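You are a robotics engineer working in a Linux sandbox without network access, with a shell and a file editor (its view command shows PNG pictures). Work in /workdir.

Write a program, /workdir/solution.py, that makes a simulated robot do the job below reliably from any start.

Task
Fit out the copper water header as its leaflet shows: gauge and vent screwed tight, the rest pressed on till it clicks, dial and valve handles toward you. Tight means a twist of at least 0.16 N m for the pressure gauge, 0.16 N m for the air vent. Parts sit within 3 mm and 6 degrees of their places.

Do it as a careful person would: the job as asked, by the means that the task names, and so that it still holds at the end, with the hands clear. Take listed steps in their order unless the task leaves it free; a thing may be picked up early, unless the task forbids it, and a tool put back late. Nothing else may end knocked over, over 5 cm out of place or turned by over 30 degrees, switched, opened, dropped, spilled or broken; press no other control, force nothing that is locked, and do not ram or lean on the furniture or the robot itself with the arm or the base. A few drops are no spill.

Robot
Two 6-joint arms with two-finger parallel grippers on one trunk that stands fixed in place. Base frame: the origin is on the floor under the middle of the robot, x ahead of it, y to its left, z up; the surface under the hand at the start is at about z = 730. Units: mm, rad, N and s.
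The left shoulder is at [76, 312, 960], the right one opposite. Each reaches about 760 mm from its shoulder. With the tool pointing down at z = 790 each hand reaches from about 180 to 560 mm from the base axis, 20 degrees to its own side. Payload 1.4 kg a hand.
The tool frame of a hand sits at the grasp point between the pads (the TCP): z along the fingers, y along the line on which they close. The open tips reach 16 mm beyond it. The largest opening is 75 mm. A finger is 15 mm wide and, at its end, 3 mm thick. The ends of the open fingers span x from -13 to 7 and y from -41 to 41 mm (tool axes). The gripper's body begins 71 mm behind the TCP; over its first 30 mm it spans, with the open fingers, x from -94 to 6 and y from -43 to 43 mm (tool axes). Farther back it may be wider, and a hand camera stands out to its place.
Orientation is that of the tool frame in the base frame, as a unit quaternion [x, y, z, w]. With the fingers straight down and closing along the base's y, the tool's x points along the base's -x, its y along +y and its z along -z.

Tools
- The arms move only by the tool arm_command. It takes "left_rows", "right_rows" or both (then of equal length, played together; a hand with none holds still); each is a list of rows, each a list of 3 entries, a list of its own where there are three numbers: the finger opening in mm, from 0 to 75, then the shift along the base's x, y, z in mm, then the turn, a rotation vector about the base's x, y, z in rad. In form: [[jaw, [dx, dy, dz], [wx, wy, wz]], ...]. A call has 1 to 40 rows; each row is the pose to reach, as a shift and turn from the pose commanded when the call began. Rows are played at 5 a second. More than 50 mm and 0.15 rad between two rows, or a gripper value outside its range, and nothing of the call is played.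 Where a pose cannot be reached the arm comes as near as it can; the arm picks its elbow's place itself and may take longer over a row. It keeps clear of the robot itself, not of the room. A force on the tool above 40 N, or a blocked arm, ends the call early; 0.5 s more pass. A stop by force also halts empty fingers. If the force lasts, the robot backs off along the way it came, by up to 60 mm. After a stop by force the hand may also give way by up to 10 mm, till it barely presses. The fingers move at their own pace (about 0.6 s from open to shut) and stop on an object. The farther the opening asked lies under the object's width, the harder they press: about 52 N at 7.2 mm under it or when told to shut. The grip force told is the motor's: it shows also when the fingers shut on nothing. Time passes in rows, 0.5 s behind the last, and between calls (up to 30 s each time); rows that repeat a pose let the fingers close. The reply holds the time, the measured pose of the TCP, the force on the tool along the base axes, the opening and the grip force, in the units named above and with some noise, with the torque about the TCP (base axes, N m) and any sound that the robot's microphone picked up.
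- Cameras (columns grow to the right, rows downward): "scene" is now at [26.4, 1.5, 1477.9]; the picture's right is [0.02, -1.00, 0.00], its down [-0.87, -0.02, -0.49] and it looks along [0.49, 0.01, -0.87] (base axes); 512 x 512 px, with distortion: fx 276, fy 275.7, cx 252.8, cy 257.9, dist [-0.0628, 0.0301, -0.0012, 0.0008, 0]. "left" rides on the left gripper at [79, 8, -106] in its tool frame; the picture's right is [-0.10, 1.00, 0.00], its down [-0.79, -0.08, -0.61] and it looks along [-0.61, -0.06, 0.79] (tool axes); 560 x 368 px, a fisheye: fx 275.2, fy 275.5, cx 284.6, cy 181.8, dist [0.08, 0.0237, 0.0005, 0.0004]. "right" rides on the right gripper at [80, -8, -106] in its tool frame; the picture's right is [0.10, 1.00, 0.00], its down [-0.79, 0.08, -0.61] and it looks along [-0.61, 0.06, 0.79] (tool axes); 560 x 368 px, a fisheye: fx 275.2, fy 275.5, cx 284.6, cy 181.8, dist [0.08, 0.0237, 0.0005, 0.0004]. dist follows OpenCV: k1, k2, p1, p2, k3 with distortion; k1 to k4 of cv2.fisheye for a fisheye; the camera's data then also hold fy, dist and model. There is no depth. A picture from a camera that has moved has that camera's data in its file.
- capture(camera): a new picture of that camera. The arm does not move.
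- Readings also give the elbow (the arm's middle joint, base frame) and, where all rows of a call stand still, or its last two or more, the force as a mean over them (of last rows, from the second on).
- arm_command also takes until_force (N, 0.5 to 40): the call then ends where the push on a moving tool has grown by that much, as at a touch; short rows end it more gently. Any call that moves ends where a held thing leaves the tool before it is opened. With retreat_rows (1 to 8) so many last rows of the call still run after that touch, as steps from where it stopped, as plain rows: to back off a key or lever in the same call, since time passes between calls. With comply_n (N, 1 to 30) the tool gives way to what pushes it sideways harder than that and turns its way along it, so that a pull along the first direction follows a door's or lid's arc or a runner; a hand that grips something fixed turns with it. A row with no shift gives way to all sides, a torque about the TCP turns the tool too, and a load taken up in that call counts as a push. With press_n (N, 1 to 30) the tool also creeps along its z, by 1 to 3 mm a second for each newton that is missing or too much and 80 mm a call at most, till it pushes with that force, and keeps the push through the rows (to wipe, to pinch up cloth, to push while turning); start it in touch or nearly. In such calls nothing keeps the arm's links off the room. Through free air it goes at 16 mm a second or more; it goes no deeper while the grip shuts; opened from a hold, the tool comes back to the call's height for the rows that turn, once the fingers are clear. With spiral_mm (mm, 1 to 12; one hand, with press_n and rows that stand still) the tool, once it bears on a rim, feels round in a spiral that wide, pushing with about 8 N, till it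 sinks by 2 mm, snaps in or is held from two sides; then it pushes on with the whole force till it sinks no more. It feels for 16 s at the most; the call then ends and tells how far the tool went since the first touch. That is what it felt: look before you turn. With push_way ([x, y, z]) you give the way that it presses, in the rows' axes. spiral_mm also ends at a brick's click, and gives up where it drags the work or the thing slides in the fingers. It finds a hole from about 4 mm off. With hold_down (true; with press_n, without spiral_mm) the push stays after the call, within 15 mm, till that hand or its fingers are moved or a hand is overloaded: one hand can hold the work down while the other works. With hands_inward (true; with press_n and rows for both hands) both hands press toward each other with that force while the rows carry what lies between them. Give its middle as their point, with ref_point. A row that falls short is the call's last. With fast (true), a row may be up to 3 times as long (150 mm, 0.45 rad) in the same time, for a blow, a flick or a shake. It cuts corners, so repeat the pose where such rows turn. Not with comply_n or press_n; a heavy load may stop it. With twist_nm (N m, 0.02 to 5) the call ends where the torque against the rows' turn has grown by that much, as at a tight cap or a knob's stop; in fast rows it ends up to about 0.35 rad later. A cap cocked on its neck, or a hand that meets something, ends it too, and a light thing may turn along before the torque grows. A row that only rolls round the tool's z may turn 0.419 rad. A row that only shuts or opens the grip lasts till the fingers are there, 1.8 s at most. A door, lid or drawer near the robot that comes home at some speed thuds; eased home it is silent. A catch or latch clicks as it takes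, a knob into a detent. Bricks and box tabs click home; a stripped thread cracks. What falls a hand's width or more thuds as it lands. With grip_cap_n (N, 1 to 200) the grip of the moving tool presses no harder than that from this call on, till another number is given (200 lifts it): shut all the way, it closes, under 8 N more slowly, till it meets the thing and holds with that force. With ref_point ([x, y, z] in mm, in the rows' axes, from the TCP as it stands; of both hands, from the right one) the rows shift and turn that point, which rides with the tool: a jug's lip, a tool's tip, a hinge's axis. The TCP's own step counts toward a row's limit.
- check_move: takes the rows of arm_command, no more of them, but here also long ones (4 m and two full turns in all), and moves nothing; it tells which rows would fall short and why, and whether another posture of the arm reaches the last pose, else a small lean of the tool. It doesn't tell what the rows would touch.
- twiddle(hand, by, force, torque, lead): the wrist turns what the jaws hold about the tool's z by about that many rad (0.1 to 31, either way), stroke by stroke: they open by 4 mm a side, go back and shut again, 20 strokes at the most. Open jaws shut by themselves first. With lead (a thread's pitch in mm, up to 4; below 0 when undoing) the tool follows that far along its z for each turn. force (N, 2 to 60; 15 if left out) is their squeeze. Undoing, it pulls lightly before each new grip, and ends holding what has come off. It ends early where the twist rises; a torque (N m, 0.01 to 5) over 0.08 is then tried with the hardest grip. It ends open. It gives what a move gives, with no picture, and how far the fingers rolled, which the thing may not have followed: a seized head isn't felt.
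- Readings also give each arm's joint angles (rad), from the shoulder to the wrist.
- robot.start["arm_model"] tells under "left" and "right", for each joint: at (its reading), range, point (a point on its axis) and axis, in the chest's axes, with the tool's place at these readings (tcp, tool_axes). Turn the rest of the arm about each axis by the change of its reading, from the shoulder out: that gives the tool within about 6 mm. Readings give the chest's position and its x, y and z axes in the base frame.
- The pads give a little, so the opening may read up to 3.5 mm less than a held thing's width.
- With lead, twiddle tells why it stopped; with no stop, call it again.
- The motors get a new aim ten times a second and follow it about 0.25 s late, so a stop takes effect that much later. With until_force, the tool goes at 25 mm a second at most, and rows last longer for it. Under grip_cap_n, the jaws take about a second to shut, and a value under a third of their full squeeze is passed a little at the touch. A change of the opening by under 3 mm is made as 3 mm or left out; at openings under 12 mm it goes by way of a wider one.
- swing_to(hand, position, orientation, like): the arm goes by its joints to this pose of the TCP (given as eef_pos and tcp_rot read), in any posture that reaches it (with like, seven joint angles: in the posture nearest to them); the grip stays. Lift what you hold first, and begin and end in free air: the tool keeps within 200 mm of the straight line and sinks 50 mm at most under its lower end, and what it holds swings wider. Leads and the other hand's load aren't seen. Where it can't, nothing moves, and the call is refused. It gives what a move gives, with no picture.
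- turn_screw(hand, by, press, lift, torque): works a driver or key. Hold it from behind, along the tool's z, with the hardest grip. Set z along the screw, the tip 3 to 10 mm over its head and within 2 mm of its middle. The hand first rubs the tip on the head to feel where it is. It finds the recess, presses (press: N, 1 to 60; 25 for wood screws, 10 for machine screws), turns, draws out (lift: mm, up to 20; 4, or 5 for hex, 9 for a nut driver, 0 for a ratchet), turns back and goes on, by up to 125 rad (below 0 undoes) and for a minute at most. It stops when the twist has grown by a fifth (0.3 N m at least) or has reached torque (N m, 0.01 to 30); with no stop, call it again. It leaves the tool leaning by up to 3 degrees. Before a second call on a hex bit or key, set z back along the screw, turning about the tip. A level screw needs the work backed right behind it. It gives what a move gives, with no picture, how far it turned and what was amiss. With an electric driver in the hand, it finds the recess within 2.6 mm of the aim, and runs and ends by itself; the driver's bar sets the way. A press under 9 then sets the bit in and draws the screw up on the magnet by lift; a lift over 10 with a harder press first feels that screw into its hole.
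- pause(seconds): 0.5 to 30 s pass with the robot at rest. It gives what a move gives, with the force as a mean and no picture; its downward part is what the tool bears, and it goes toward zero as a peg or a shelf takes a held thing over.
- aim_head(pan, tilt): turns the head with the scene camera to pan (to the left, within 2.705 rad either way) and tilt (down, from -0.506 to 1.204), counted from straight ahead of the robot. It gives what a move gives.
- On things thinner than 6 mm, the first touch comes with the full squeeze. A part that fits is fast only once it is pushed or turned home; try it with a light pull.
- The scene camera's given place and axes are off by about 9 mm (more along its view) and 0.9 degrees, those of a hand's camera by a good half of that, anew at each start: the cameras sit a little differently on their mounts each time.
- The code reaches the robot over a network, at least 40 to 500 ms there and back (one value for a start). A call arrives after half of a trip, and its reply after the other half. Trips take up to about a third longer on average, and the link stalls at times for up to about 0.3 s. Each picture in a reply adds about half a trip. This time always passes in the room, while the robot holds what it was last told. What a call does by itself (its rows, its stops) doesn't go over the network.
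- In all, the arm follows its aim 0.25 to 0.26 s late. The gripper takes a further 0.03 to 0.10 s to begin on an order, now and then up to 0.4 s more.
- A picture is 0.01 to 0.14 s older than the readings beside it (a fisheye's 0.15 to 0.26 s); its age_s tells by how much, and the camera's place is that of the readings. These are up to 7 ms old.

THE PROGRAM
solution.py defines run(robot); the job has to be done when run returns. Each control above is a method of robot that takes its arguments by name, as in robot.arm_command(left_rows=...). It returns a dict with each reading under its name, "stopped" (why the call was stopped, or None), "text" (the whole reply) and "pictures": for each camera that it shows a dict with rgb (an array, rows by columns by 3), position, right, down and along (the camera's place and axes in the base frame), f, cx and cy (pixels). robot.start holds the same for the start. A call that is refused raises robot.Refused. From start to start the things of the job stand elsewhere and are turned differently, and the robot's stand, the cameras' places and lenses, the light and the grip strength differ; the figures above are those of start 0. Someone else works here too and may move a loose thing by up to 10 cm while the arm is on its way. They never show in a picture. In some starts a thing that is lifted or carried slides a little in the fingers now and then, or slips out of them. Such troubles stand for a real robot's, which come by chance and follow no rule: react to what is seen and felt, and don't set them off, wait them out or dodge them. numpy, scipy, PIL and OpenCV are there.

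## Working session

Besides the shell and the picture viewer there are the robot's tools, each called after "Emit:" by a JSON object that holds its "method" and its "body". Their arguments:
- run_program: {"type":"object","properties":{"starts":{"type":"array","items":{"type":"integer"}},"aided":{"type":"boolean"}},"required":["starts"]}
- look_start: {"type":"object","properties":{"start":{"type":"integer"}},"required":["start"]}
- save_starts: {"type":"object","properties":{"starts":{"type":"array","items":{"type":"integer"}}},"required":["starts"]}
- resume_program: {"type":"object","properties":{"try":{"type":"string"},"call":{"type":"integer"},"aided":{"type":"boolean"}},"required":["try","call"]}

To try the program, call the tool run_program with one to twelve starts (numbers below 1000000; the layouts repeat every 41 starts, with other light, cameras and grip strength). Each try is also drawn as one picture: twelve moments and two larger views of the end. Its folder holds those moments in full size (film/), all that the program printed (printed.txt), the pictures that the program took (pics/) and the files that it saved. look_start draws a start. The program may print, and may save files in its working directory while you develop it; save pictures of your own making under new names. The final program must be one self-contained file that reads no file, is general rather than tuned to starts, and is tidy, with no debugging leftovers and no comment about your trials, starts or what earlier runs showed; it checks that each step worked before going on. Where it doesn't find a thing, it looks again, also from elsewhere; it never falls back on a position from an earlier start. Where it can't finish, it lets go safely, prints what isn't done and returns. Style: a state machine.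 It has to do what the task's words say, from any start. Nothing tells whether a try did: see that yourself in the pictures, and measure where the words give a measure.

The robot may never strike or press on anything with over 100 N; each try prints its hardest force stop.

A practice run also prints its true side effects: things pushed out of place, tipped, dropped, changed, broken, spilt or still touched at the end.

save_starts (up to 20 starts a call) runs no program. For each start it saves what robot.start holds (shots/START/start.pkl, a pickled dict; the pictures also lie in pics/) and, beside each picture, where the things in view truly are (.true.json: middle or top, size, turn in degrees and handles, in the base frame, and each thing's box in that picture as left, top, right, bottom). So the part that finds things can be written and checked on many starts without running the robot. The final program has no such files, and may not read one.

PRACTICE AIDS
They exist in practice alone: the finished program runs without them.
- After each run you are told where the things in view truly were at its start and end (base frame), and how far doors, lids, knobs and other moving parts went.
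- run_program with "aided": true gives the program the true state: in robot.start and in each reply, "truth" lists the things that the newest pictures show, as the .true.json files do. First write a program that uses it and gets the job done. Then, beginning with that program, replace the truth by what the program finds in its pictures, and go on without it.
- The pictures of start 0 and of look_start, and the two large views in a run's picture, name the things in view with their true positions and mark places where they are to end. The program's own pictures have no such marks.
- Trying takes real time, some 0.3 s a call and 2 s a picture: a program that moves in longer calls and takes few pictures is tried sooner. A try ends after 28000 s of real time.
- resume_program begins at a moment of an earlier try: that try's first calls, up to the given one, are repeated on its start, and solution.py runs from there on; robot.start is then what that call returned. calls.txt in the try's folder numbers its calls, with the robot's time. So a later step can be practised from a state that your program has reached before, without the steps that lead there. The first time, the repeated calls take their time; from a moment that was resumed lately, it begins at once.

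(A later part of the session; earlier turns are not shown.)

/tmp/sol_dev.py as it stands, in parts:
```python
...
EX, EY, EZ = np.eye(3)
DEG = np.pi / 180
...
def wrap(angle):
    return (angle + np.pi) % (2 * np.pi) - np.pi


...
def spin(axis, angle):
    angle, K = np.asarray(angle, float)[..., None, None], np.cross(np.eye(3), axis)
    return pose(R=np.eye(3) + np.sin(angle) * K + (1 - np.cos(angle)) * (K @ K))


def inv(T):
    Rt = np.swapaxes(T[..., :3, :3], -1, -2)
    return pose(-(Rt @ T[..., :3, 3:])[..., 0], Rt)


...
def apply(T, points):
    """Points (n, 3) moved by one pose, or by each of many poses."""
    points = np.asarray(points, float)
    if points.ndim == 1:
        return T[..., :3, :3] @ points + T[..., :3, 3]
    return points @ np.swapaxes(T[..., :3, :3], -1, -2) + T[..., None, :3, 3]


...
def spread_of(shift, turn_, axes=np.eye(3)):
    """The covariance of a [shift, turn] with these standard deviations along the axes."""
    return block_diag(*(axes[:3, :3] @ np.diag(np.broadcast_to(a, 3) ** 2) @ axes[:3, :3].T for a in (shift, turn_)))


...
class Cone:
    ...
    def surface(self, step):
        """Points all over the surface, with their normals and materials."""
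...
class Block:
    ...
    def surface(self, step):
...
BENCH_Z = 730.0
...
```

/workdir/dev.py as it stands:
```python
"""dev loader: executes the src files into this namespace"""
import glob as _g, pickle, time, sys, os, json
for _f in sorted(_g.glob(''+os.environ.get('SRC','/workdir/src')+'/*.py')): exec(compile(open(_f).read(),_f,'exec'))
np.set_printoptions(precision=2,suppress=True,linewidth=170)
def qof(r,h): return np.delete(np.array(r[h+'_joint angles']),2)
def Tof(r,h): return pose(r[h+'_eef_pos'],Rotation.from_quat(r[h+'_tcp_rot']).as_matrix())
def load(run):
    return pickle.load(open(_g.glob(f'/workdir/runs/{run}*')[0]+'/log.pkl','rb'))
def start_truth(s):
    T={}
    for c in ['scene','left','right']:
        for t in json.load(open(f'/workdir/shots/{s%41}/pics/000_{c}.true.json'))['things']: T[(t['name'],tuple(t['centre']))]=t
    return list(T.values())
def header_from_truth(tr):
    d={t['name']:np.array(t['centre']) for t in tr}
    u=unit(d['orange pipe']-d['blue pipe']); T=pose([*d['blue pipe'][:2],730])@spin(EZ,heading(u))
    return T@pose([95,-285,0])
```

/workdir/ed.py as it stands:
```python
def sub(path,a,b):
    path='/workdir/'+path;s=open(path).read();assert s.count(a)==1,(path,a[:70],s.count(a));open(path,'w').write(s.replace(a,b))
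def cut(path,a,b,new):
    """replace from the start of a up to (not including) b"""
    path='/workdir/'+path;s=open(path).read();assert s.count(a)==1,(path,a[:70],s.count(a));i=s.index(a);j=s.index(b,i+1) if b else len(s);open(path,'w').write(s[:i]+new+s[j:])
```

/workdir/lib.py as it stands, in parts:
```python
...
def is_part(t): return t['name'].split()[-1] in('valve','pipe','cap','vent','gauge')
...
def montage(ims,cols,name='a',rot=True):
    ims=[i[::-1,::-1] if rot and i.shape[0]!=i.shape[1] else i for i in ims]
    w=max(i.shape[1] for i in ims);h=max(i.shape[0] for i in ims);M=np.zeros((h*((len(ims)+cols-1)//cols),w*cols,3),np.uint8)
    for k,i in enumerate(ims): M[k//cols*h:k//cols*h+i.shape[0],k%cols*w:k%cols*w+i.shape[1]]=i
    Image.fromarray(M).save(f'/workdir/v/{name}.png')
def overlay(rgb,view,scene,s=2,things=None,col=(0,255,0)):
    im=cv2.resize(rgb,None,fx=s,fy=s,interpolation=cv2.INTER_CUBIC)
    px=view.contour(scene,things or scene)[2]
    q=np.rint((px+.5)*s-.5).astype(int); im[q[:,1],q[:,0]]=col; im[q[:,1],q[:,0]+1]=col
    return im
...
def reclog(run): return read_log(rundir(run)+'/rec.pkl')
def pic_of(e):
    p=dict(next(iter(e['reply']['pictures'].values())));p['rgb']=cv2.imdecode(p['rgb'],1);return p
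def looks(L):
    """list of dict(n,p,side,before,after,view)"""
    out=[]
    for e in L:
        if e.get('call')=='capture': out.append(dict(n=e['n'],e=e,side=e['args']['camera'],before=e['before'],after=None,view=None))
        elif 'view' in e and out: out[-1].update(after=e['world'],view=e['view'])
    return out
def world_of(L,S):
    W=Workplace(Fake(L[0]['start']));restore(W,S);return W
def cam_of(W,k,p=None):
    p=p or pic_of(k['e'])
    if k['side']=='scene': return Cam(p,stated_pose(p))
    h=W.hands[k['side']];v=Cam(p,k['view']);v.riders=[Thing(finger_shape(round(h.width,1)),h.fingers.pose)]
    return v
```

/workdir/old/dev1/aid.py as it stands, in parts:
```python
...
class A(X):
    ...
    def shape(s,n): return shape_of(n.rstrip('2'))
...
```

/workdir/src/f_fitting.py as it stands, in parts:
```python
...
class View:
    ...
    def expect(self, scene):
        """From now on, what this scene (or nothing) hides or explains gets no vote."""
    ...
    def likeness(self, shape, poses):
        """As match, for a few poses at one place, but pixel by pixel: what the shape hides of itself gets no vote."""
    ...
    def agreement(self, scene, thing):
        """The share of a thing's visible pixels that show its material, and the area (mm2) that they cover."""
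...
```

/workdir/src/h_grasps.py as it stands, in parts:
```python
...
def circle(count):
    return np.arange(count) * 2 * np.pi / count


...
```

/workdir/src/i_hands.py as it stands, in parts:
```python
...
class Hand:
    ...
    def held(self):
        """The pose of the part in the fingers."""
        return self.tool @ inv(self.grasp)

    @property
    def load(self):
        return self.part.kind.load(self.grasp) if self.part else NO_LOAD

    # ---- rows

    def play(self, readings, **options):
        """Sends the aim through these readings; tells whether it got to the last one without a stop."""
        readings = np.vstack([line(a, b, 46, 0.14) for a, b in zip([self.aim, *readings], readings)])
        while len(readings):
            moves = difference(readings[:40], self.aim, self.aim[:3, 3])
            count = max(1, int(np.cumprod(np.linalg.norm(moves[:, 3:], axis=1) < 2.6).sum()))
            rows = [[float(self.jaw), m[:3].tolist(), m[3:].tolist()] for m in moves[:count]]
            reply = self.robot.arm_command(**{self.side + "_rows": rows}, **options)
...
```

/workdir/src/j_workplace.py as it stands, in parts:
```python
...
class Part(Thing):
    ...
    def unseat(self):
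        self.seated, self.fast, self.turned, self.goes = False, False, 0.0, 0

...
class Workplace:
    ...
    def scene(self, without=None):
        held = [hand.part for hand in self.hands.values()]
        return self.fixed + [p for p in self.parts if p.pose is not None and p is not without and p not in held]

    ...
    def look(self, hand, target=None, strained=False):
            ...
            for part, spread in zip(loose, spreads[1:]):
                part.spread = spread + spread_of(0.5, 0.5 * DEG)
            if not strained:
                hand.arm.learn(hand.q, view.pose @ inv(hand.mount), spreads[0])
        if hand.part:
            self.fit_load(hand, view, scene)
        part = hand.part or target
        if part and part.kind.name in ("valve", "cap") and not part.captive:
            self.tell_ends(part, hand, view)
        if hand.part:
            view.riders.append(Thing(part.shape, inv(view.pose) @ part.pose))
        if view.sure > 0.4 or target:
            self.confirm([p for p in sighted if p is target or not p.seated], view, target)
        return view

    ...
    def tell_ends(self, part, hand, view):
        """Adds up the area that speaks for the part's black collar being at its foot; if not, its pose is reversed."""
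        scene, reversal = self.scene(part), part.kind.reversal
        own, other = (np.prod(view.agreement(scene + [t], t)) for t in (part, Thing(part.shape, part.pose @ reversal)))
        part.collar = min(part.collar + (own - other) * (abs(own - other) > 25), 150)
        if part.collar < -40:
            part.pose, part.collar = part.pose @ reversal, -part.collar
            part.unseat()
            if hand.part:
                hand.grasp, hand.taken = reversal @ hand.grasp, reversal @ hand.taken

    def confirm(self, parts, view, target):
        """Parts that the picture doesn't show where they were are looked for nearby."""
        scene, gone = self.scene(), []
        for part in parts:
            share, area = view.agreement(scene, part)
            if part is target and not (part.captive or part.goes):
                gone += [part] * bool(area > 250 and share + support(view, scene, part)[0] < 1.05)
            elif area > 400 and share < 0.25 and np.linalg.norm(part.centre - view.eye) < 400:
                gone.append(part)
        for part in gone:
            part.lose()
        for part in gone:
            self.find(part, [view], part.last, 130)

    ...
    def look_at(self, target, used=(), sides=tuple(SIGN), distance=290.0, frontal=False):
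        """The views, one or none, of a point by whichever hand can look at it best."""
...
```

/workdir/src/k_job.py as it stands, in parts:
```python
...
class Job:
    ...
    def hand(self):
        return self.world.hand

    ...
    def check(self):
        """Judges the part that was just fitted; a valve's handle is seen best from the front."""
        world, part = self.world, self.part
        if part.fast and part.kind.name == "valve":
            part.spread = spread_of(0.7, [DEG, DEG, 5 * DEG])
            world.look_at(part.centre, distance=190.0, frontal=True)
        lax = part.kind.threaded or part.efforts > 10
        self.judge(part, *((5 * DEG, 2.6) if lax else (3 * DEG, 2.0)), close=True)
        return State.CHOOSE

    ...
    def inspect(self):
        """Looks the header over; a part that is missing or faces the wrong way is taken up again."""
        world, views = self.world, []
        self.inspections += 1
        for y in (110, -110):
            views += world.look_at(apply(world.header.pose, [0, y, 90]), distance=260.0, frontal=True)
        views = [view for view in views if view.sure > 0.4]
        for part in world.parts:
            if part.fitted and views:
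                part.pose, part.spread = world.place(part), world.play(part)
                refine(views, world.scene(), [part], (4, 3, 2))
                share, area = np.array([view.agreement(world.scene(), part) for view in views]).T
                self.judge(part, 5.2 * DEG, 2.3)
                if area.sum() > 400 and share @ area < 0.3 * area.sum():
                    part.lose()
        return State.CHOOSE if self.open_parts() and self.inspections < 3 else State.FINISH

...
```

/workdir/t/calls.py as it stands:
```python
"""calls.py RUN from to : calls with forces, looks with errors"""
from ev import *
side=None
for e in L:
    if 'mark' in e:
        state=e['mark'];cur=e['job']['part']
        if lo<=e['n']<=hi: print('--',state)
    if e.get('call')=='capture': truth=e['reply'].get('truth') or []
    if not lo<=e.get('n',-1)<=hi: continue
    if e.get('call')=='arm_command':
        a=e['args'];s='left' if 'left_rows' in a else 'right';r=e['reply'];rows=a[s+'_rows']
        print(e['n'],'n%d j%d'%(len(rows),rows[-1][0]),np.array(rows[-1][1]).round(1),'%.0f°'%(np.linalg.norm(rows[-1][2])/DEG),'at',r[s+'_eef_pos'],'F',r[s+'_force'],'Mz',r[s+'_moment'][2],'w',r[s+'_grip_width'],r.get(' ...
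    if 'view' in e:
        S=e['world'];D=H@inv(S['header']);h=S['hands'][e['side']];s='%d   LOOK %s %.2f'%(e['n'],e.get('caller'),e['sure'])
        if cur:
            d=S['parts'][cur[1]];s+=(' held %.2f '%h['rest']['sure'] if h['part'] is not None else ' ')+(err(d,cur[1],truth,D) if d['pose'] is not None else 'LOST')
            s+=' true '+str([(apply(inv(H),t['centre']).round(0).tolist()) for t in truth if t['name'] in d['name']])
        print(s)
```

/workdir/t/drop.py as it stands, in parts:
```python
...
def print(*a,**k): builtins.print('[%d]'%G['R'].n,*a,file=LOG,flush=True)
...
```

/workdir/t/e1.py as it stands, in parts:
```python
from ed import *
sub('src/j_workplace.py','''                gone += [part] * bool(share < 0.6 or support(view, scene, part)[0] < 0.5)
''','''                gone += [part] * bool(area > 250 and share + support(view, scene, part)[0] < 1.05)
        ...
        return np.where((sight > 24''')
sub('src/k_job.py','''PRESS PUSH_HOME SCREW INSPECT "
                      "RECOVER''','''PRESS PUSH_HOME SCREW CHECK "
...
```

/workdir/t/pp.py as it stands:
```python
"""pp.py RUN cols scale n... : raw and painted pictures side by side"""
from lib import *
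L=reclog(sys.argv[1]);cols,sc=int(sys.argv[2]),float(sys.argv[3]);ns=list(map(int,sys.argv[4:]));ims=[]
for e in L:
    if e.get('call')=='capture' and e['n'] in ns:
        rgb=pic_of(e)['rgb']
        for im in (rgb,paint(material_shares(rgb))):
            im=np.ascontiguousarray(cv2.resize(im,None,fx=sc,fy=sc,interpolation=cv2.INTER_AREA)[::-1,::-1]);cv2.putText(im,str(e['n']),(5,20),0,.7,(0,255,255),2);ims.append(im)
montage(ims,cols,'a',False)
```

```bash
cd /workdir && cat > /tmp/e.py <<'EOF'
from ed import *
f='src/j_workplace.py'
sub(f,'''            self.tell_ends(part, hand, view)
''','''            self.tell_ends(part, hand, view)
        if part and part.kind.name == "valve":
            self.tell_front(part, hand, [view])
''')
cut(f,'''            part.pose, part.collar = part.pose @ reversal, -part.collar''','    def confirm(','''            part.collar = -part.collar
            part.unseat()
            hand.reframe(part, reversal)

    def tell_front(self, part, hand, views):
        """Spins a valve's pose about its axis if the pictures show its handle much better on another side."""
        angles, points = wrap(circle(36)), part.shape.surface(6)[0]
        poses, areas = part.pose @ spin(EZ, angles), np.zeros(len(angles))
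        for view in views:
            view.expect(self.scene(part))
            areas += view.likeness(part.shape, poses)
        best = np.argmax(np.where(apply(poses, points)[..., 2].min(1) > BENCH_Z - 3, areas, 0))
        if areas[best] > max(areas[np.abs(angles) < 25 * DEG].max(), 0) + 60:
            part.spread = part.spread + spread_of(0.01, [1e-4, 1e-4, 5 * DEG], part.pose)
            hand.reframe(part, spin(EZ, angles[best]))

''')
f='src/i_hands.py'
sub(f,'''    # ---- rows
''','''    def reframe(self, part, T):
        """Corrects a part's pose by a turn in its own frame; so too the grasp, if this hand holds it."""
        part.pose = part.pose @ T
        if part is self.part:
            self.grasp, self.taken = inv(T) @ self.grasp, inv(T) @ self.taken

    # ---- rows
''')
f='src/k_job.py'
sub(f,'''            world.look_at(part.centre, distance=190.0, frontal=True)
''','''            world.tell_front(part, self.hand, world.look_at(part.centre, distance=190.0, frontal=True))
''')
sub(f,'''                share, area = np.array([view.agreement(world.scene(), part) for view in views]).T
''','''                if part.kind.name == "valve":
                    world.tell_front(part, self.hand, views)
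                share, area = np.array([view.agreement(world.scene(), part) for view in views]).T
''')
EOF
PYTHONPATH=. ./py /tmp/e.py; ./py t/calls.py 064_start344 540 640 | cut -c1-220
```

```text
540   LOOK follow 0.98 [ 0.02  0.51 -0.34] tilt 1.2/0.0 foot 0 true [[-119.0, -163.0, 15.0], [164.0, -220.0, 15.0]]
541 n4 j39 [  0.5   4.3 -28.2] 0° at [296.8, -139.6, 774.3] F [-0.6, -1.0, 1.7] Mz 0.01 w 38.9  
542   LOOK follow 0.98 [0.15 0.33 0.03] tilt 1.0/0.0 foot 0 true [[-119.0, -163.0, 15.0], [164.0, -220.0, 15.0]]
543 n3 j39 [ -1.3   2.5 -16.7] 1° at [296.0, -137.3, 757.7] F [-0.9, -1.5, 0.1] Mz -0.01 w 38.9  
544 n2 j0 [0. 0. 0.] 0° at [296.1, -137.4, 757.7] F [0.9, 0.1, 0.0] Mz -0.02 w 24.6  
545 n5 j0 [ 0.1 -0.6 30.3] 0° at [296.2, -137.6, 786.1] F [0.8, -0.5, -1.9] Mz 0.01 w 24.6  
546   LOOK pick 0.96 held 0.99 [ 0.56  0.76 -0.1 ] tilt 1.2/0.0 foot 28 true [[-119.0, -163.0, 43.0], [164.0, -220.0, 15.0]]
-- CARRY
547 n15 j0 [ 58.6 -32.8  84. ] 59° at [354.6, -169.6, 870.4] F [-3.0, -1.9, -1.7] Mz -0.02 w 24.6  
548 n4 j49 [ 3.2 -1.8  6.1] 4° at [358.4, -171.7, 877.1] F [-1.0, -1.4, -0.8] Mz 0.0 w 49.7 thud 
-- RECOVER
549 n2 j49 [0.5 0.5 0.9] 0° at [358.6, -171.9, 878.3] F [1.5, 2.2, -0.6] Mz 0.0 w 49.7  
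-- CHOOSE
-- SEEK
550 n7 j75 [-7.1 13.2 25.1] 28° at [351.5, -158.4, 903.4] F [-2.0, -0.6, 0.2] Mz 0.01 w 74.8  
551   LOOK look_at 0.96 LOST true [[-53.0, -204.0, 13.0], [164.0, -220.0, 15.0]]
552 n12 j75 [-12.3 -19.3 -69.4] 63° at [338.3, -177.4, 833.2] F [1.2, 0.8, 0.7] Mz -0.03 w 74.8  
553   LOOK look_at 0.95 LOST true [[-53.0, -204.0, 13.0], [164.0, -220.0, 15.0]]
-- CHOOSE
-- PICK
554 n8 j39 [  9.7 -43.1 -62.3] 31° at [348.2, -220.3, 770.9] F [0.9, -0.7, -0.5] Mz -0.02 w 38.6  
555   LOOK follow 0.84 [ 0.44 -0.14  0.29] tilt 90.1/90.0 foot 0 true [[-53.0, -204.0, 13.0], [164.0, -220.0, 15.0]]
556 n4 j39 [  5.9  21.9 -19.2] 0° at [352.9, -198.3, 752.9] F [0.3, -0.7, 0.9] Mz -0.02 w 38.6  
557   LOOK follow 0.90 [ 0.38 -0.17  0.22] tilt 90.3/90.0 foot 0 true [[-53.0, -204.0, 13.0], [164.0, -220.0, 15.0]]
558 n3 j39 [  4.6  11.6 -11.9] 0° at [356.7, -189.4, 742.9] F [-12.7, -16.3, 25.8] Mz -0.26 w 38.1  
-- RECOVER
559 n2 j39 [-0.8 -2.7  1.9] 1° at [356.8, -190.2, 743.7] F [-6.2, -4.5, 10.8] Mz -0.15 w 38.6  
560 n7 j39 [ -5.4 -18.6  41.5] 0° at [352.4, -208.7, 784.0] F [-0.7, 0.6, -0.5] Mz -0.02 w 38.6  
-- CHOOSE
-- PICK
561 n23 j33 [-11.6  23.7  15.2] 143° at [341.4, -184.4, 799.7] F [-3.4, 0.4, 0.9] Mz 0.04 w 32.7  
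562 n9 j33 [ 14.9  -5.4 -10.2] 43° at [356.4, -189.7, 789.8] F [0.1, 0.2, 0.6] Mz 0.04 w 32.7  
563   LOOK follow 0.80 [-0.25  0.27  0.38] tilt 89.3/90.0 foot 0 true [[-53.0, -204.0, 13.0], [164.0, -220.0, 15.0]]
564 n4 j33 [  0.    5.6 -28.5] 1° at [354.7, -184.3, 761.7] F [-0.4, -0.7, 0.3] Mz 0.02 w 32.7  
565   LOOK follow 0.73 [-0.27  0.26  0.46] tilt 89.4/90.0 foot 0 true [[-53.0, -204.0, 13.0], [164.0, -220.0, 15.0]]
566 n3 j33 [  1.6   4.7 -15.8] 0° at [355.4, -181.2, 751.4] F [-5.3, -11.7, 21.5] Mz -0.24 w 32.4  
-- RECOVER
567 n2 j33 [-0.9 -1.6  5.5] 1° at [356.0, -181.6, 752.6] F [-0.9, -2.9, 6.5] Mz -0.06 w 32.7  
568 n7 j33 [-0.9 -9.1 44.6] 0° at [356.4, -190.1, 795.7] F [0.1, 0.6, -1.1] Mz -0.01 w 32.7  
-- CHOOSE
-- PICK
569 n23 j33 [ 13.9 -16.8  17.2] 145° at [370.7, -207.0, 812.6] F [-0.1, 0.7, 0.9] Mz -0.02 w 32.7  
570 n8 j33 [-12.8   9.6 -27.7] 35° at [356.3, -198.0, 783.7] F [1.2, 0.5, 0.0] Mz 0.01 w 32.7  
571   LOOK follow 0.74 [-0.17 -1.23 -0.33] tilt 88.2/90.0 foot 0 true [[-53.0, -204.0, 13.0], [164.0, -220.0, 15.0]]
572 n4 j33 [  1.9  11.4 -26.4] 2° at [359.5, -186.8, 758.4] F [-1.7, 1.2, -0.2] Mz -0.03 w 32.7  
573   LOOK follow 0.85 [-0.21 -1.21 -0.48] tilt 88.6/90.0 foot 0 true [[-53.0, -204.0, 13.0], [164.0, -220.0, 15.0]]
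574 n3 j33 [ -0.5   7.4 -15.8] 0° at [358.4, -180.4, 748.6] F [-7.8, -16.0, 26.9] Mz -0.22 w 32.1  
-- RECOVER
575 n2 j33 [-0.6 -1.   6. ] 1° at [359.0, -181.1, 749.6] F [-0.8, -4.9, 6.4] Mz -0.1 w 32.7  
576 n7 j33 [ -1.9 -19.6  41.2] 0° at [356.8, -199.1, 789.1] F [2.2, 0.3, -2.8] Mz -0.02 w 32.7  
-- CHOOSE
-- PICK
577 n12 j33 [ 3.1 15.   7.8] 46° at [356.4, -185.2, 796.6] F [-1.7, -1.2, 1.1] Mz 0.01 w 32.7  
578   LOOK follow 0.95 [-0.01 -0.71  0.14] tilt 88.7/90.0 foot 0 true [[-53.0, -204.0, 13.0], [164.0, -220.0, 15.0]]
579 n4 j33 [  3.9   2.8 -28.5] 1° at [361.9, -182.4, 769.2] F [0.6, -0.8, 1.5] Mz 0.01 w 32.7  
580   LOOK follow 0.95 [-0.04 -0.88  0.71] tilt 88.6/90.0 foot 0 true [[-53.0, -204.0, 13.0], [164.0, -220.0, 15.0]]
581 n3 j33 [ -1.6   1.1 -16.2] 0° at [360.4, -181.8, 756.9] F [-2.3, 0.1, 13.8] Mz 0.05 w 32.4  
-- RECOVER
582 n2 j33 [ 0.1 -0.5  3.9] 1° at [360.3, -181.3, 757.6] F [-0.7, -0.9, 3.3] Mz 0.02 w 32.7  
583 n7 j33 [-0.3 -2.7 45.2] 0° at [360.2, -184.2, 801.1] F [-0.6, 0.2, -1.6] Mz -0.02 w 32.7  
-- CHOOSE
-- PICK
584 n22 j33 [-24.8  14.8  -3.1] 146° at [336.5, -168.4, 798.1] F [0.8, 2.2, -0.2] Mz 0.03 w 32.7  
585 n7 j33 [21.3 -8.6 -3. ] 33° at [358.4, -176.9, 795.6] F [1.0, 0.1, -0.3] Mz 0.02 w 32.7  
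586   LOOK follow 0.91 [-0.07  0.05  0.31] tilt 89.0/90.0 foot 0 true [[-53.0, -204.0, 13.0], [164.0, -220.0, 15.0]]
587 n4 j33 [ -1.2   0.5 -30. ] 1° at [356.4, -176.9, 765.9] F [-2.2, 0.4, 0.9] Mz -0.01 w 32.7  
588   LOOK follow 0.78 [-0.02 -0.08 -0.08] tilt 89.3/90.0 foot 0 true [[-53.0, -204.0, 13.0], [164.0, -220.0, 15.0]]
589 n3 j33 [  0.5   1.2 -16.8] 1° at [355.8, -175.6, 752.7] F [-3.4, -1.8, 15.7] Mz -0.09 w 32.4  
-- RECOVER
590 n2 j33 [-1.1  0.1  3.6] 1° at [356.4, -176.3, 753.5] F [-0.1, -0.2, 4.5] Mz 0.01 w 32.7  
591 n7 j33 [-0.  -0.6 45.3] 0° at [356.0, -176.0, 796.3] F [1.1, -0.2, -1.8] Mz -0.02 w 32.7  
-- CHOOSE
-- PICK
592 n21 j33 [-315.4 -368.4  222.5] 9° at [41.0, -545.7, 1020.8] F [-0.4, -0.1, -0.3] Mz -0.03 w 32.7  
593 n34 j33 [ 466.5 -531.5  -82.8] 148° at [507.9, 12.4, 937.4] F [-6.1, 2.8, -0.7] Mz 0.06 w 32.9  
594 n11 j33 [-159.4 -168.4 -141.2] 47° at [349.0, -156.0, 794.9] F [-1.5, 2.8, -0.3] Mz 0.07 w 32.9  
595   LOOK follow 0.79 [ 0.21 -0.46 -0.28] tilt 90.0/90.0 foot 0 true [[-53.0, -204.0, 13.0], [164.0, -220.0, 15.0]]
596 n4 j33 [  5.7 -13.2 -24.8] 1° at [354.6, -169.6, 771.4] F [-1.9, 3.9, -0.2] Mz 0.05 w 32.9  
597   LOOK follow 0.74 [ 0.25 -0.09 -0.33] tilt 90.4/90.0 foot 0 true [[-53.0, -204.0, 13.0], [164.0, -220.0, 15.0]]
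598 n3 j33 [  0.4  -7.4 -15.7] 0° at [354.8, -173.9, 758.7] F [-4.3, 7.4, 6.1] Mz 0.01 w 32.7  
599 n2 j33 [ 0.3 -2.8 -3.3] 1° at [355.7, -173.4, 757.9] F [-2.3, 1.8, 12.2] Mz 0.08 w 32.7  
-- RECOVER
600 n2 j33 [0.6 3.3 2.5] 1° at [355.9, -173.3, 758.7] F [-1.6, 1.8, 7.1] Mz 0.04 w 32.7  
601 n7 j33 [-6.8 17.9 40.7] 0° at [349.2, -158.3, 793.3] F [1.1, -3.6, -0.7] Mz 0.02 w 32.9  
-- CHOOSE
-- PICK
602 n29 j33 [-98.7 701.1 188.6] 146° at [251.0, 543.4, 982.5] F [0.8, 1.6, 0.3] Mz 0.0 w 32.9  
603 n11 j33 [-209.9    1.6   36.9] 46° at [39.8, 545.2, 1019.0] F [-0.2, 1.5, 0.2] Mz -0.03 w 32.9  
604 n23 j33 [ 342.   265.4 -181.8] 148° at [381.9, -280.4, 838.8] F [-0.7, -1.0, 1.4] Mz -0.02 w 32.7  
605 n7 j33 [-27.8 119.2 -41. ] 33° at [354.3, -159.8, 798.4] F [-0.4, 0.1, 1.9] Mz 0.03 w 32.7  
606   LOOK follow 0.89 [-0.22 -0.15 -0.27] tilt 90.8/90.0 foot 0 true [[-53.0, -204.0, 13.0], [164.0, -220.0, 15.0]]
607 n4 j33 [  5.3  -9.9 -28.3] 1° at [360.2, -169.2, 769.9] F [0.1, 0.5, 0.8] Mz 0.01 w 32.7  
608   LOOK follow 0.87 [-0.33 -0.24  0.08] tilt 90.6/90.0 foot 0 true [[-53.0, -204.0, 13.0], [164.0, -220.0, 15.0]]
609 n3 j33 [  1.8  -4.8 -14.5] 0° at [361.4, -173.5, 758.4] F [-4.1, 3.2, 10.7] Mz 0.09 w 32.4  
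610 n2 j33 [ 0.5 -0.1 -3.1] 0° at [361.6, -174.0, 758.2] F [-5.0, 5.7, 15.1] Mz 0.11 w 32.4  
-- RECOVER
611 n2 j33 [-0.3 -0.4  2.9] 1° at [361.6, -174.0, 758.4] F [-2.5, 6.8, 11.8] Mz 0.1 w 32.7  
612 n7 j33 [-7.1 11.2 43.3] 0° at [355.9, -164.7, 797.1] F [0.4, -0.6, -0.5] Mz 0.03 w 32.7  
-- CHOOSE
-- PICK
613 n21 j39 [204.8 -29.8  -3. ] 85° at [559.6, -195.4, 794.1] F [-2.2, -0.9, 1.5] Mz -0.02 w 38.6  
614   LOOK follow 0.99 [ 0.14 -1.27 -0.72] tilt 0.1/0.0 foot 0 true [[-53.0, -204.0, 13.0], [164.0, -220.0, 15.0]]
615 n4 j39 [  8.9   3.6 -27.3] 1° at [567.3, -190.9, 767.1] F [-2.8, -1.0, -0.1] Mz 0.02 w 38.6  
616   LOOK follow 0.98 [ 0.04 -1.09 -0.55] tilt 0.2/0.0 foot 0 true [[-53.0, -204.0, 13.0], [164.0, -220.0, 15.0]]
617 n3 j39 [  4.9   0.7 -15.5] 1° at [573.1, -189.6, 752.1] F [0.7, -0.6, 0.3] Mz -0.01 w 38.6  
618 n2 j39 [-0.9 -1.  -0.7] 1° at [572.9, -190.4, 751.7] F [-3.3, -0.6, 1.4] Mz -0.01 w 38.6  
619 n2 j0 [0. 0. 0.] 0° at [573.4, -190.8, 751.6] F [-0.1, -0.3, 1.3] Mz 0.01 w 24.8  
620 n5 j0 [-0.1 -0.4 30.1] 0° at [571.8, -191.0, 779.2] F [-0.4, 0.0, -1.4] Mz -0.01 w 24.8  
621   LOOK pick 0.95 held 0.96 [-0.3  -0.64 -0.67] tilt 0.5/1.0 foot 27 true [[-53.0, -204.0, 13.0], [162.0, -221.0, 42.0]]
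-- CARRY
622 n12 j0 [-57.4 177.8  83.6] 29° at [514.7, -14.5, 863.5] F [-2.4, -1.0, -0.4] Mz -0.01 w 24.8  
623 n4 j49 [-16.   12.4  -0.8] 2° at [500.1, -1.3, 863.7] F [-0.1, -0.7, -0.3] Mz 0.01 w 50.0 thud 
-- RECOVER
624 n2 j49 [ 1.7 -0.5  1.7] 0° at [501.2, -1.8, 865.2] F [-0.2, 0.1, -0.6] Mz -0.02 w 50.0  
-- CHOOSE
-- SEEK
625 n5 j75 [-33.7 -28.4  27.1] 19° at [467.1, -30.1, 893.0] F [0.7, 1.3, 0.3] Mz 0.04 w 74.8  
626   LOOK look_at 0.96 LOST true [[-53.0, -204.0, 13.0], [185.0, -10.0, 13.0]]
627 n17 j75 [ 26.8  11.8 -57.8] 94° at [494.7, -18.7, 835.9] F [4.9, 4.5, 0.1] Mz -0.03 w 74.8  
628   LOOK look_at 0.96 LOST true [[-53.0, -204.0, 13.0], [185.0, -10.0, 13.0]]
-- CHOOSE
-- PICK
629 n15 j33 [-135.3 -176.4  -43.8] 47° at [356.6, -194.4, 791.7] F [0.9, 0.3, 0.6] Mz 0.04 w 33.5  
630   LOOK follow 0.97 [-0.06 -1.75  0.38] tilt 90.5/90.0 foot 0 true [[-53.0, -204.0, 13.0], [185.0, -10.0, 13.0]]
631 n4 j33 [  1.5   5.9 -29.1] 0° at [359.3, -188.7, 762.6] F [0.3, -1.0, 1.3] Mz 0.03 w 33.5  
632   LOOK follow 0.94 [ 0.08 -1.53  0.48] tilt 89.6/90.0 foot 0 true [[-53.0, -204.0, 13.0], [185.0, -10.0, 13.0]]
633 n3 j33 [ -1.    5.5 -14.9] 1° at [358.2, -184.1, 753.0] F [-7.4, -6.6, 22.1] Mz -0.05 w 33.2  
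-- RECOVER
634 n2 j33 [-0.1 -0.9  5.3] 1° at [358.7, -184.6, 754.1] F [-3.9, -1.4, 6.6] Mz 0.03 w 33.5  
635 n7 j33 [ -1.1 -11.7  43.8] 0° at [357.9, -196.6, 796.2] F [0.3, 0.8, -1.1] Mz -0.03 w 33.5  
-- CHOOSE
-- PICK
636 n16 j39 [219.4 201.9  -7.9] 55° at [577.0, 5.2, 789.6] F [-3.3, -1.9, 1.1] Mz 0.04 w 39.4  
637   LOOK follow 0.75 [-1.29 -0.47 -0.37] tilt 89.9/90.0 foot -2 true [[-53.0, -204.0, 13.0], [185.0, -10.0, 13.0]]
638 n4 j39 [  8.9   5.8 -27.9] 0° at [584.4, 11.3, 761.1] F [-3.6, -1.9, 0.4] Mz 0.01 w 39.4  
639   LOOK follow 0.84 [-1.25 -0.42 -0.49] tilt 89.3/90.0 foot -2 true [[-53.0, -204.0, 13.0], [185.0, -10.0, 13.0]]
640 n3 j39 [  5.5   3.  -14.4] 0° at [591.1, 15.4, 746.7] F [-3.0, -2.6, 0.7] Mz 0.0 w 39.4  
```

```bash
cd /workdir && grep -n "FINGER_Z\|def finger_shape\|def gripper\|class Room" src/g_kinematics.py | head; sed -n '/^FINGER_/,/^def plan_path/p' src/g_kinematics.py | head -150; ./py t/pp.py 064_start344 2 1 557 565 573 588
```

```text
128:FINGER_Z = np.array([-59.2, -47.2, -39.2, -31.2, -21.2, -12.2, 2.8, 8.8, 12.8, 14.8])
135:def finger_shape(opening):
138:              for z, thick, back in zip(FINGER_Z, FINGER_THICK, FINGER_BACK)]
148:        back, thick = (np.interp(z, FINGER_Z, a) for a in (FINGER_BACK, FINGER_THICK))
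178:class Room:
FINGER_Z = np.array([-59.2, -47.2, -39.2, -31.2, -21.2, -12.2, 2.8, 8.8, 12.8, 14.8])
FINGER_THICK = np.array([24.2, 22.7, 19.1, 15.8, 11.5, 7.7, 4.8, 3.7, 3.0, 2.4])
FINGER_BACK = np.array([-62.0, -51.6, -43.5, -35.8, -30.5, -24.6, -14.9, -9.5, -5.9, -3.9])
FINGER_FRONT, FINGER_TIP = 7.3, 15.5


@lru_cache(8)
def finger_shape(opening):
    """Both fingers, in the tool's frame."""
    levels = [[[FINGER_FRONT, 0, z], [FINGER_FRONT, thick, z], [back, 0, z], [back, thick / 2, z]]
              for z, thick, back in zip(FINGER_Z, FINGER_THICK, FINGER_BACK)]
    return Shape([Block((np.array(a + b) + [0, opening / 2, 0]) * [1, s, 1], ROBOT)
                  for a, b in zip(levels, levels[1:]) for s in (1, -1)])


@lru_cache(32)
def hand_balls(opening):
    """Balls (x, y, z in the tool's frame, and radius) that cover the hand."""
    balls = []
    for z, r in ((14, 1.4), (9, 1.9), (3, 2.4), (-5, 3), (-14, 4), (-25, 4), (-37, 5), (-52, 7)):
        back, thick = (np.interp(z, FINGER_Z, a) for a in (FINGER_BACK, FINGER_THICK))
        for share in np.linspace(0, 1, 2 + int((-back) / 18)):
            x, outer = back + r + share * (FINGER_FRONT - back - 2 * r), max(thick * (1 + share) / 2 - r, r)
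            balls += [[x, s * (opening / 2 + outer), z, r] for s in (1, -1)]
    balls += [[x, s * (opening / 2 + 12), -64, 13] for x in (-84, -64, -44, -24, -5) for s in (1, -1)]
    balls += [[x, y, -80, 20] for x in (-78, -56, -34, -12) for y in (-26, 0, 26)]
    balls += [[-44, 0, z, 34] for z in (-110, -140, -175)]
    balls += [[x, 0, -124, 12] for x in (0, 20, 40, 60)] + [[85, y, -116, 20] for y in (-8, 8)]
    return np.array(balls, float)


LINK_BALLS = {1: np.array([[0, 0, z, 52] for z in (130, 200, 264)], float),
              2: np.array([[x, 0, 55, 48] for x in (0, 60, 120, 180, 245)], float),
              3: np.array([[35, 0, 0, 42], [66, 0, 50, 46], [66, 0, 72, 46]], float)}


def body_gap(side, q, opening):
    """How far the hand stays outside the zone that the robot keeps free round its plate, arm bases and upper arm."""
    frames, balls = links(side, q), hand_balls(round(opening))
    balls = balls[(balls[:, 3] > 10) | (np.arange(len(balls)) % 4 < 2)]
    p, r = apply(frames[-1], balls[:, :3]), balls[:, 3] - 10 * (balls[:, 0] > 10)
    plate = np.hypot(np.maximum(np.maximum(p[..., 0] - 178, np.abs(p[..., 1]) - 450), 0),
                     np.maximum(np.abs(p[..., 2] - 828) - 38, 0))
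    bases = np.hypot(np.maximum(np.hypot(p[..., 0] - 60, np.abs(p[..., 1]) - 300) - 75, 0),
                     np.maximum(p[..., 2] - 1000, 0) * (p[..., 1] * SIGN[side] > 0))
    p = apply(inv(frames[1]), p)
    upper = np.linalg.norm(p - EZ * np.clip(p[..., 2:], 0, UPPER_ARM), axis=-1) - 60
    return (np.minimum(np.minimum(plate, bases), upper) - r).min(-1)


class Room:
    """What an arm has to keep clear of: the bench, the robot itself and some things."""

    REACH = 30.0

    def __init__(self, things, bench=None):
        self.solids, self.bench = [], bench
        for thing in things:
            for solid in thing.shape.solids:
                points = solid.corners if isinstance(solid, Block) else solid.outline(EX * 1e4, 6)[0]
                points = apply(thing.pose, points)
                self.solids.append((solid, inv(thing.pose).astype(np.float32), points.min(0), points.max(0)))

    def gaps(self, centres, radii):
        """The free space between balls and the things, up to REACH."""
        points = centres.reshape(-1, 3).astype(np.float32)
        r = np.broadcast_to(radii, centres.shape[:-1]).ravel().astype(np.float32)
        gap = np.full(len(r), self.REACH, np.float32)
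        x, y, z = np.ascontiguousarray(points.T)
        bottom, wide = z - r - self.REACH, r + self.REACH
        for solid, back, low, high in self.solids:
            near = np.flatnonzero(bottom < high[2])
            for c, lo, hi in ((y, low[1], high[1]), (x, low[0], high[0])):
                near = near[np.abs(c[near] - np.float32((lo + hi) / 2)) < np.float32((hi - lo) / 2) + wide[near]]
            if len(near):
                gap[near] = np.minimum(gap[near], solid.distance(apply(back, points[near])) - r[near])
        return gap.reshape(centres.shape[:-1])

    def clearance(self, arm, q, opening, load=np.empty((0, 4))):
        """The least gap between the room and the arm in postures q; load: balls that the hand carries.

        Bulky parts are known less well and count as nearer; the fingertips may come close to the bench."""
        frames = arm.frames(q)
        balls = [(frames[-1], np.vstack([hand_balls(round(opening)), load]))]
        balls += [(frames[i], b) for i, b in LINK_BALLS.items()]
        centres = np.concatenate([apply(T, b[:, :3]) for T, b in balls], -2)
        radii = np.concatenate([b[:, 3] for _, b in balls])
        above = centres[..., 2] - BENCH_Z - radii
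        above = above + 4 * ((radii < 2.5) & (above > 1.5))
        gap = (np.minimum(self.gaps(centres, radii), above) - np.where(radii > 10, 3, 0)).min(-1)
        if len(load) and self.bench is not None:
            gap = np.minimum(gap, self.inset(frames[-1][..., :3, 3]) + 15)
        body = body_gap(arm.side, q, opening)
        return np.minimum(gap, body + np.clip(3 * body, 0, 10))

    def inset(self, points):
        """How far inside the bench's edges the points lie."""
        p = apply(inv(self.bench), points)[..., :2]
        return np.minimum(p - BENCH_LOW, BENCH_HIGH - p).min(-1)


def between(side, q0, q1, spacing):
    """Postures from q0 (left out) to q1 such that the hand goes about spacing mm from one to the next."""
    T = forward(side, np.linspace(q0, q1, 9))
    way = np.linalg.norm(np.diff(T[:, :3, 3], axis=0), axis=1).max()
    swing = np.linalg.norm(rotvec_of(inv(T[:-1]) @ T[1:]), axis=1).max()
    return np.linspace(q0, q1, 2 + int(8 * max(way, 310 * swing) / spacing))[1:]


def plan_path(arm, room, q0, q1, opening, load=np.empty((0, 4)), margin=18.0):
```

View /workdir/v/a.png

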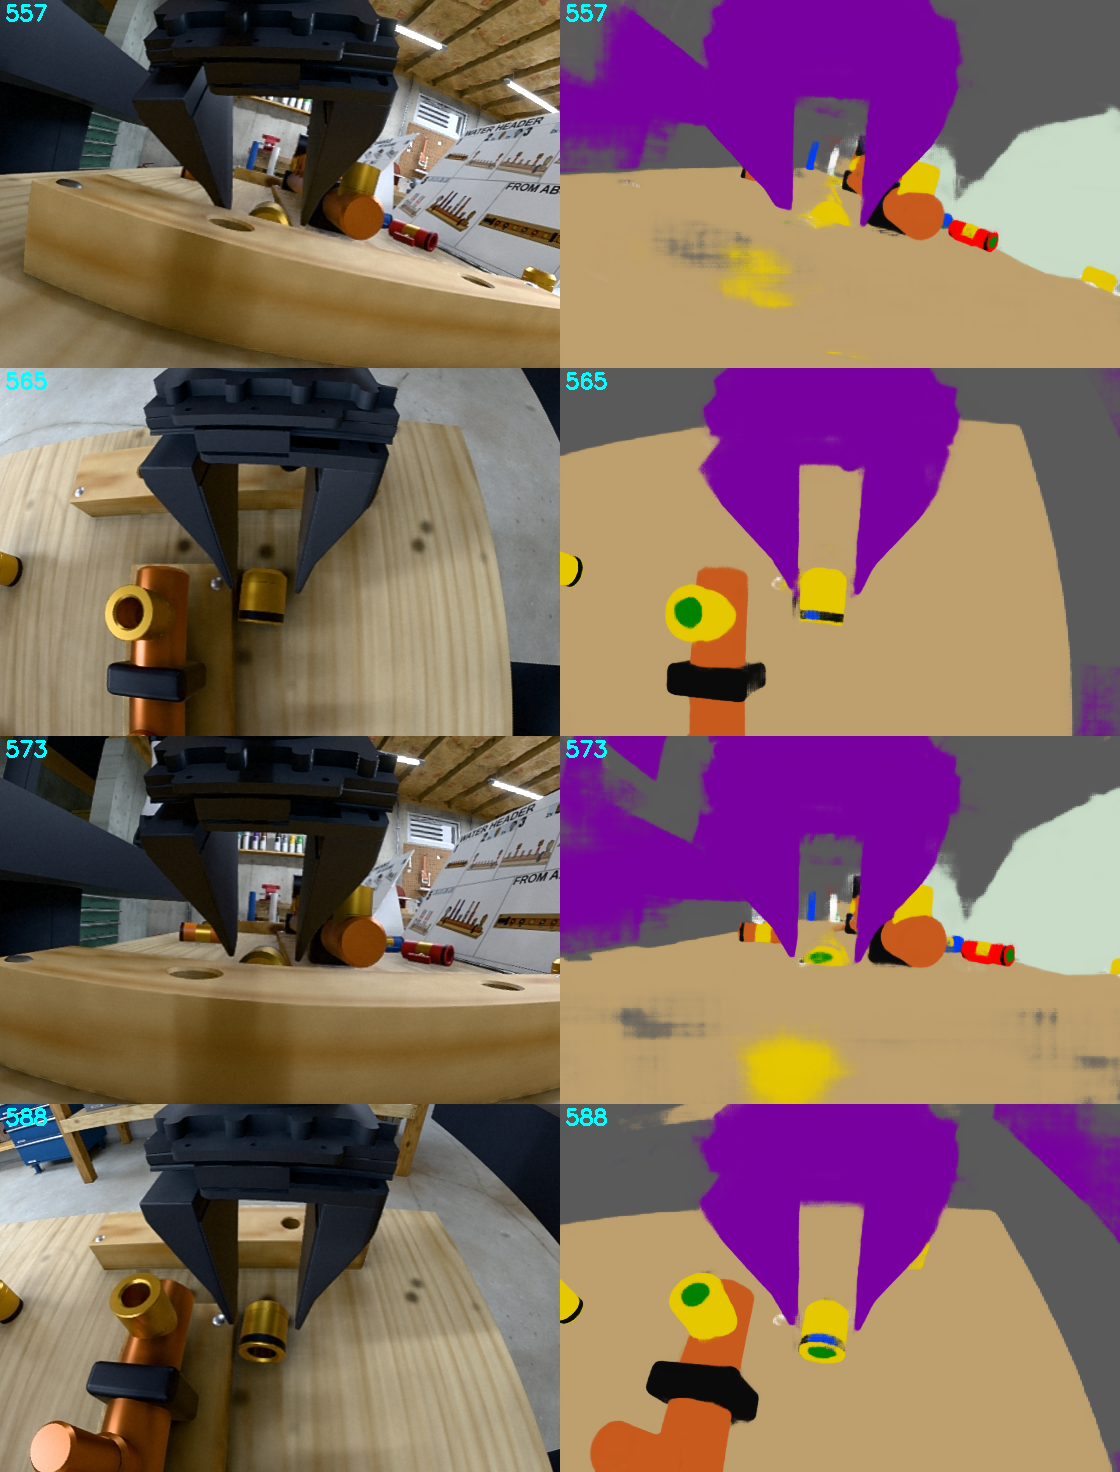

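```bash
cd /workdir && ./py - <<'EOF'
from lib import *
for t in start_truth(344):
    if not is_part(t): print({k:v for k,v in t.items() if k!='box'})
L=reclog('064_start344');ims=[]
for k in looks(L):
    if k['n'] in(565,588,551,626):
        W=world_of(L,k['after']);p=pic_of(k['e']);v=cam_of(W,k,p);ims.append(overlay(p['rgb'],v,W.scene(),2,W.fixed[1:3]))
montage(ims,2)
EOF
```

```text
{'name': 'thumb nut', 'centre': [305.0, 435.0, 737.0], 'size': [24.0, 24.0, 14.0], 'yaw': 90.0, 'tilt': 0, 'foot_top_z': [730.0, 744.0]}
{'name': 'thumb nut', 'centre': [375.0, 435.0, 737.0], 'size': [24.0, 24.0, 14.0], 'yaw': 90.0, 'tilt': 0, 'foot_top_z': [730.0, 744.0]}
{'name': 'red crank', 'centre': [485.0, 428.0, 745.0], 'size': [45.0, 20.0, 30.0], 'yaw': -90.0, 'tilt': 0, 'foot_top_z': [730.0, 760.0]}
{'name': 'leaflet', 'centre': [723.0, 25.0, 863.0], 'size': [420.0, 193.0, 265.0], 'yaw': -94.0, 'tilt': 0, 'foot_top_z': [730.0, 995.0]}
```

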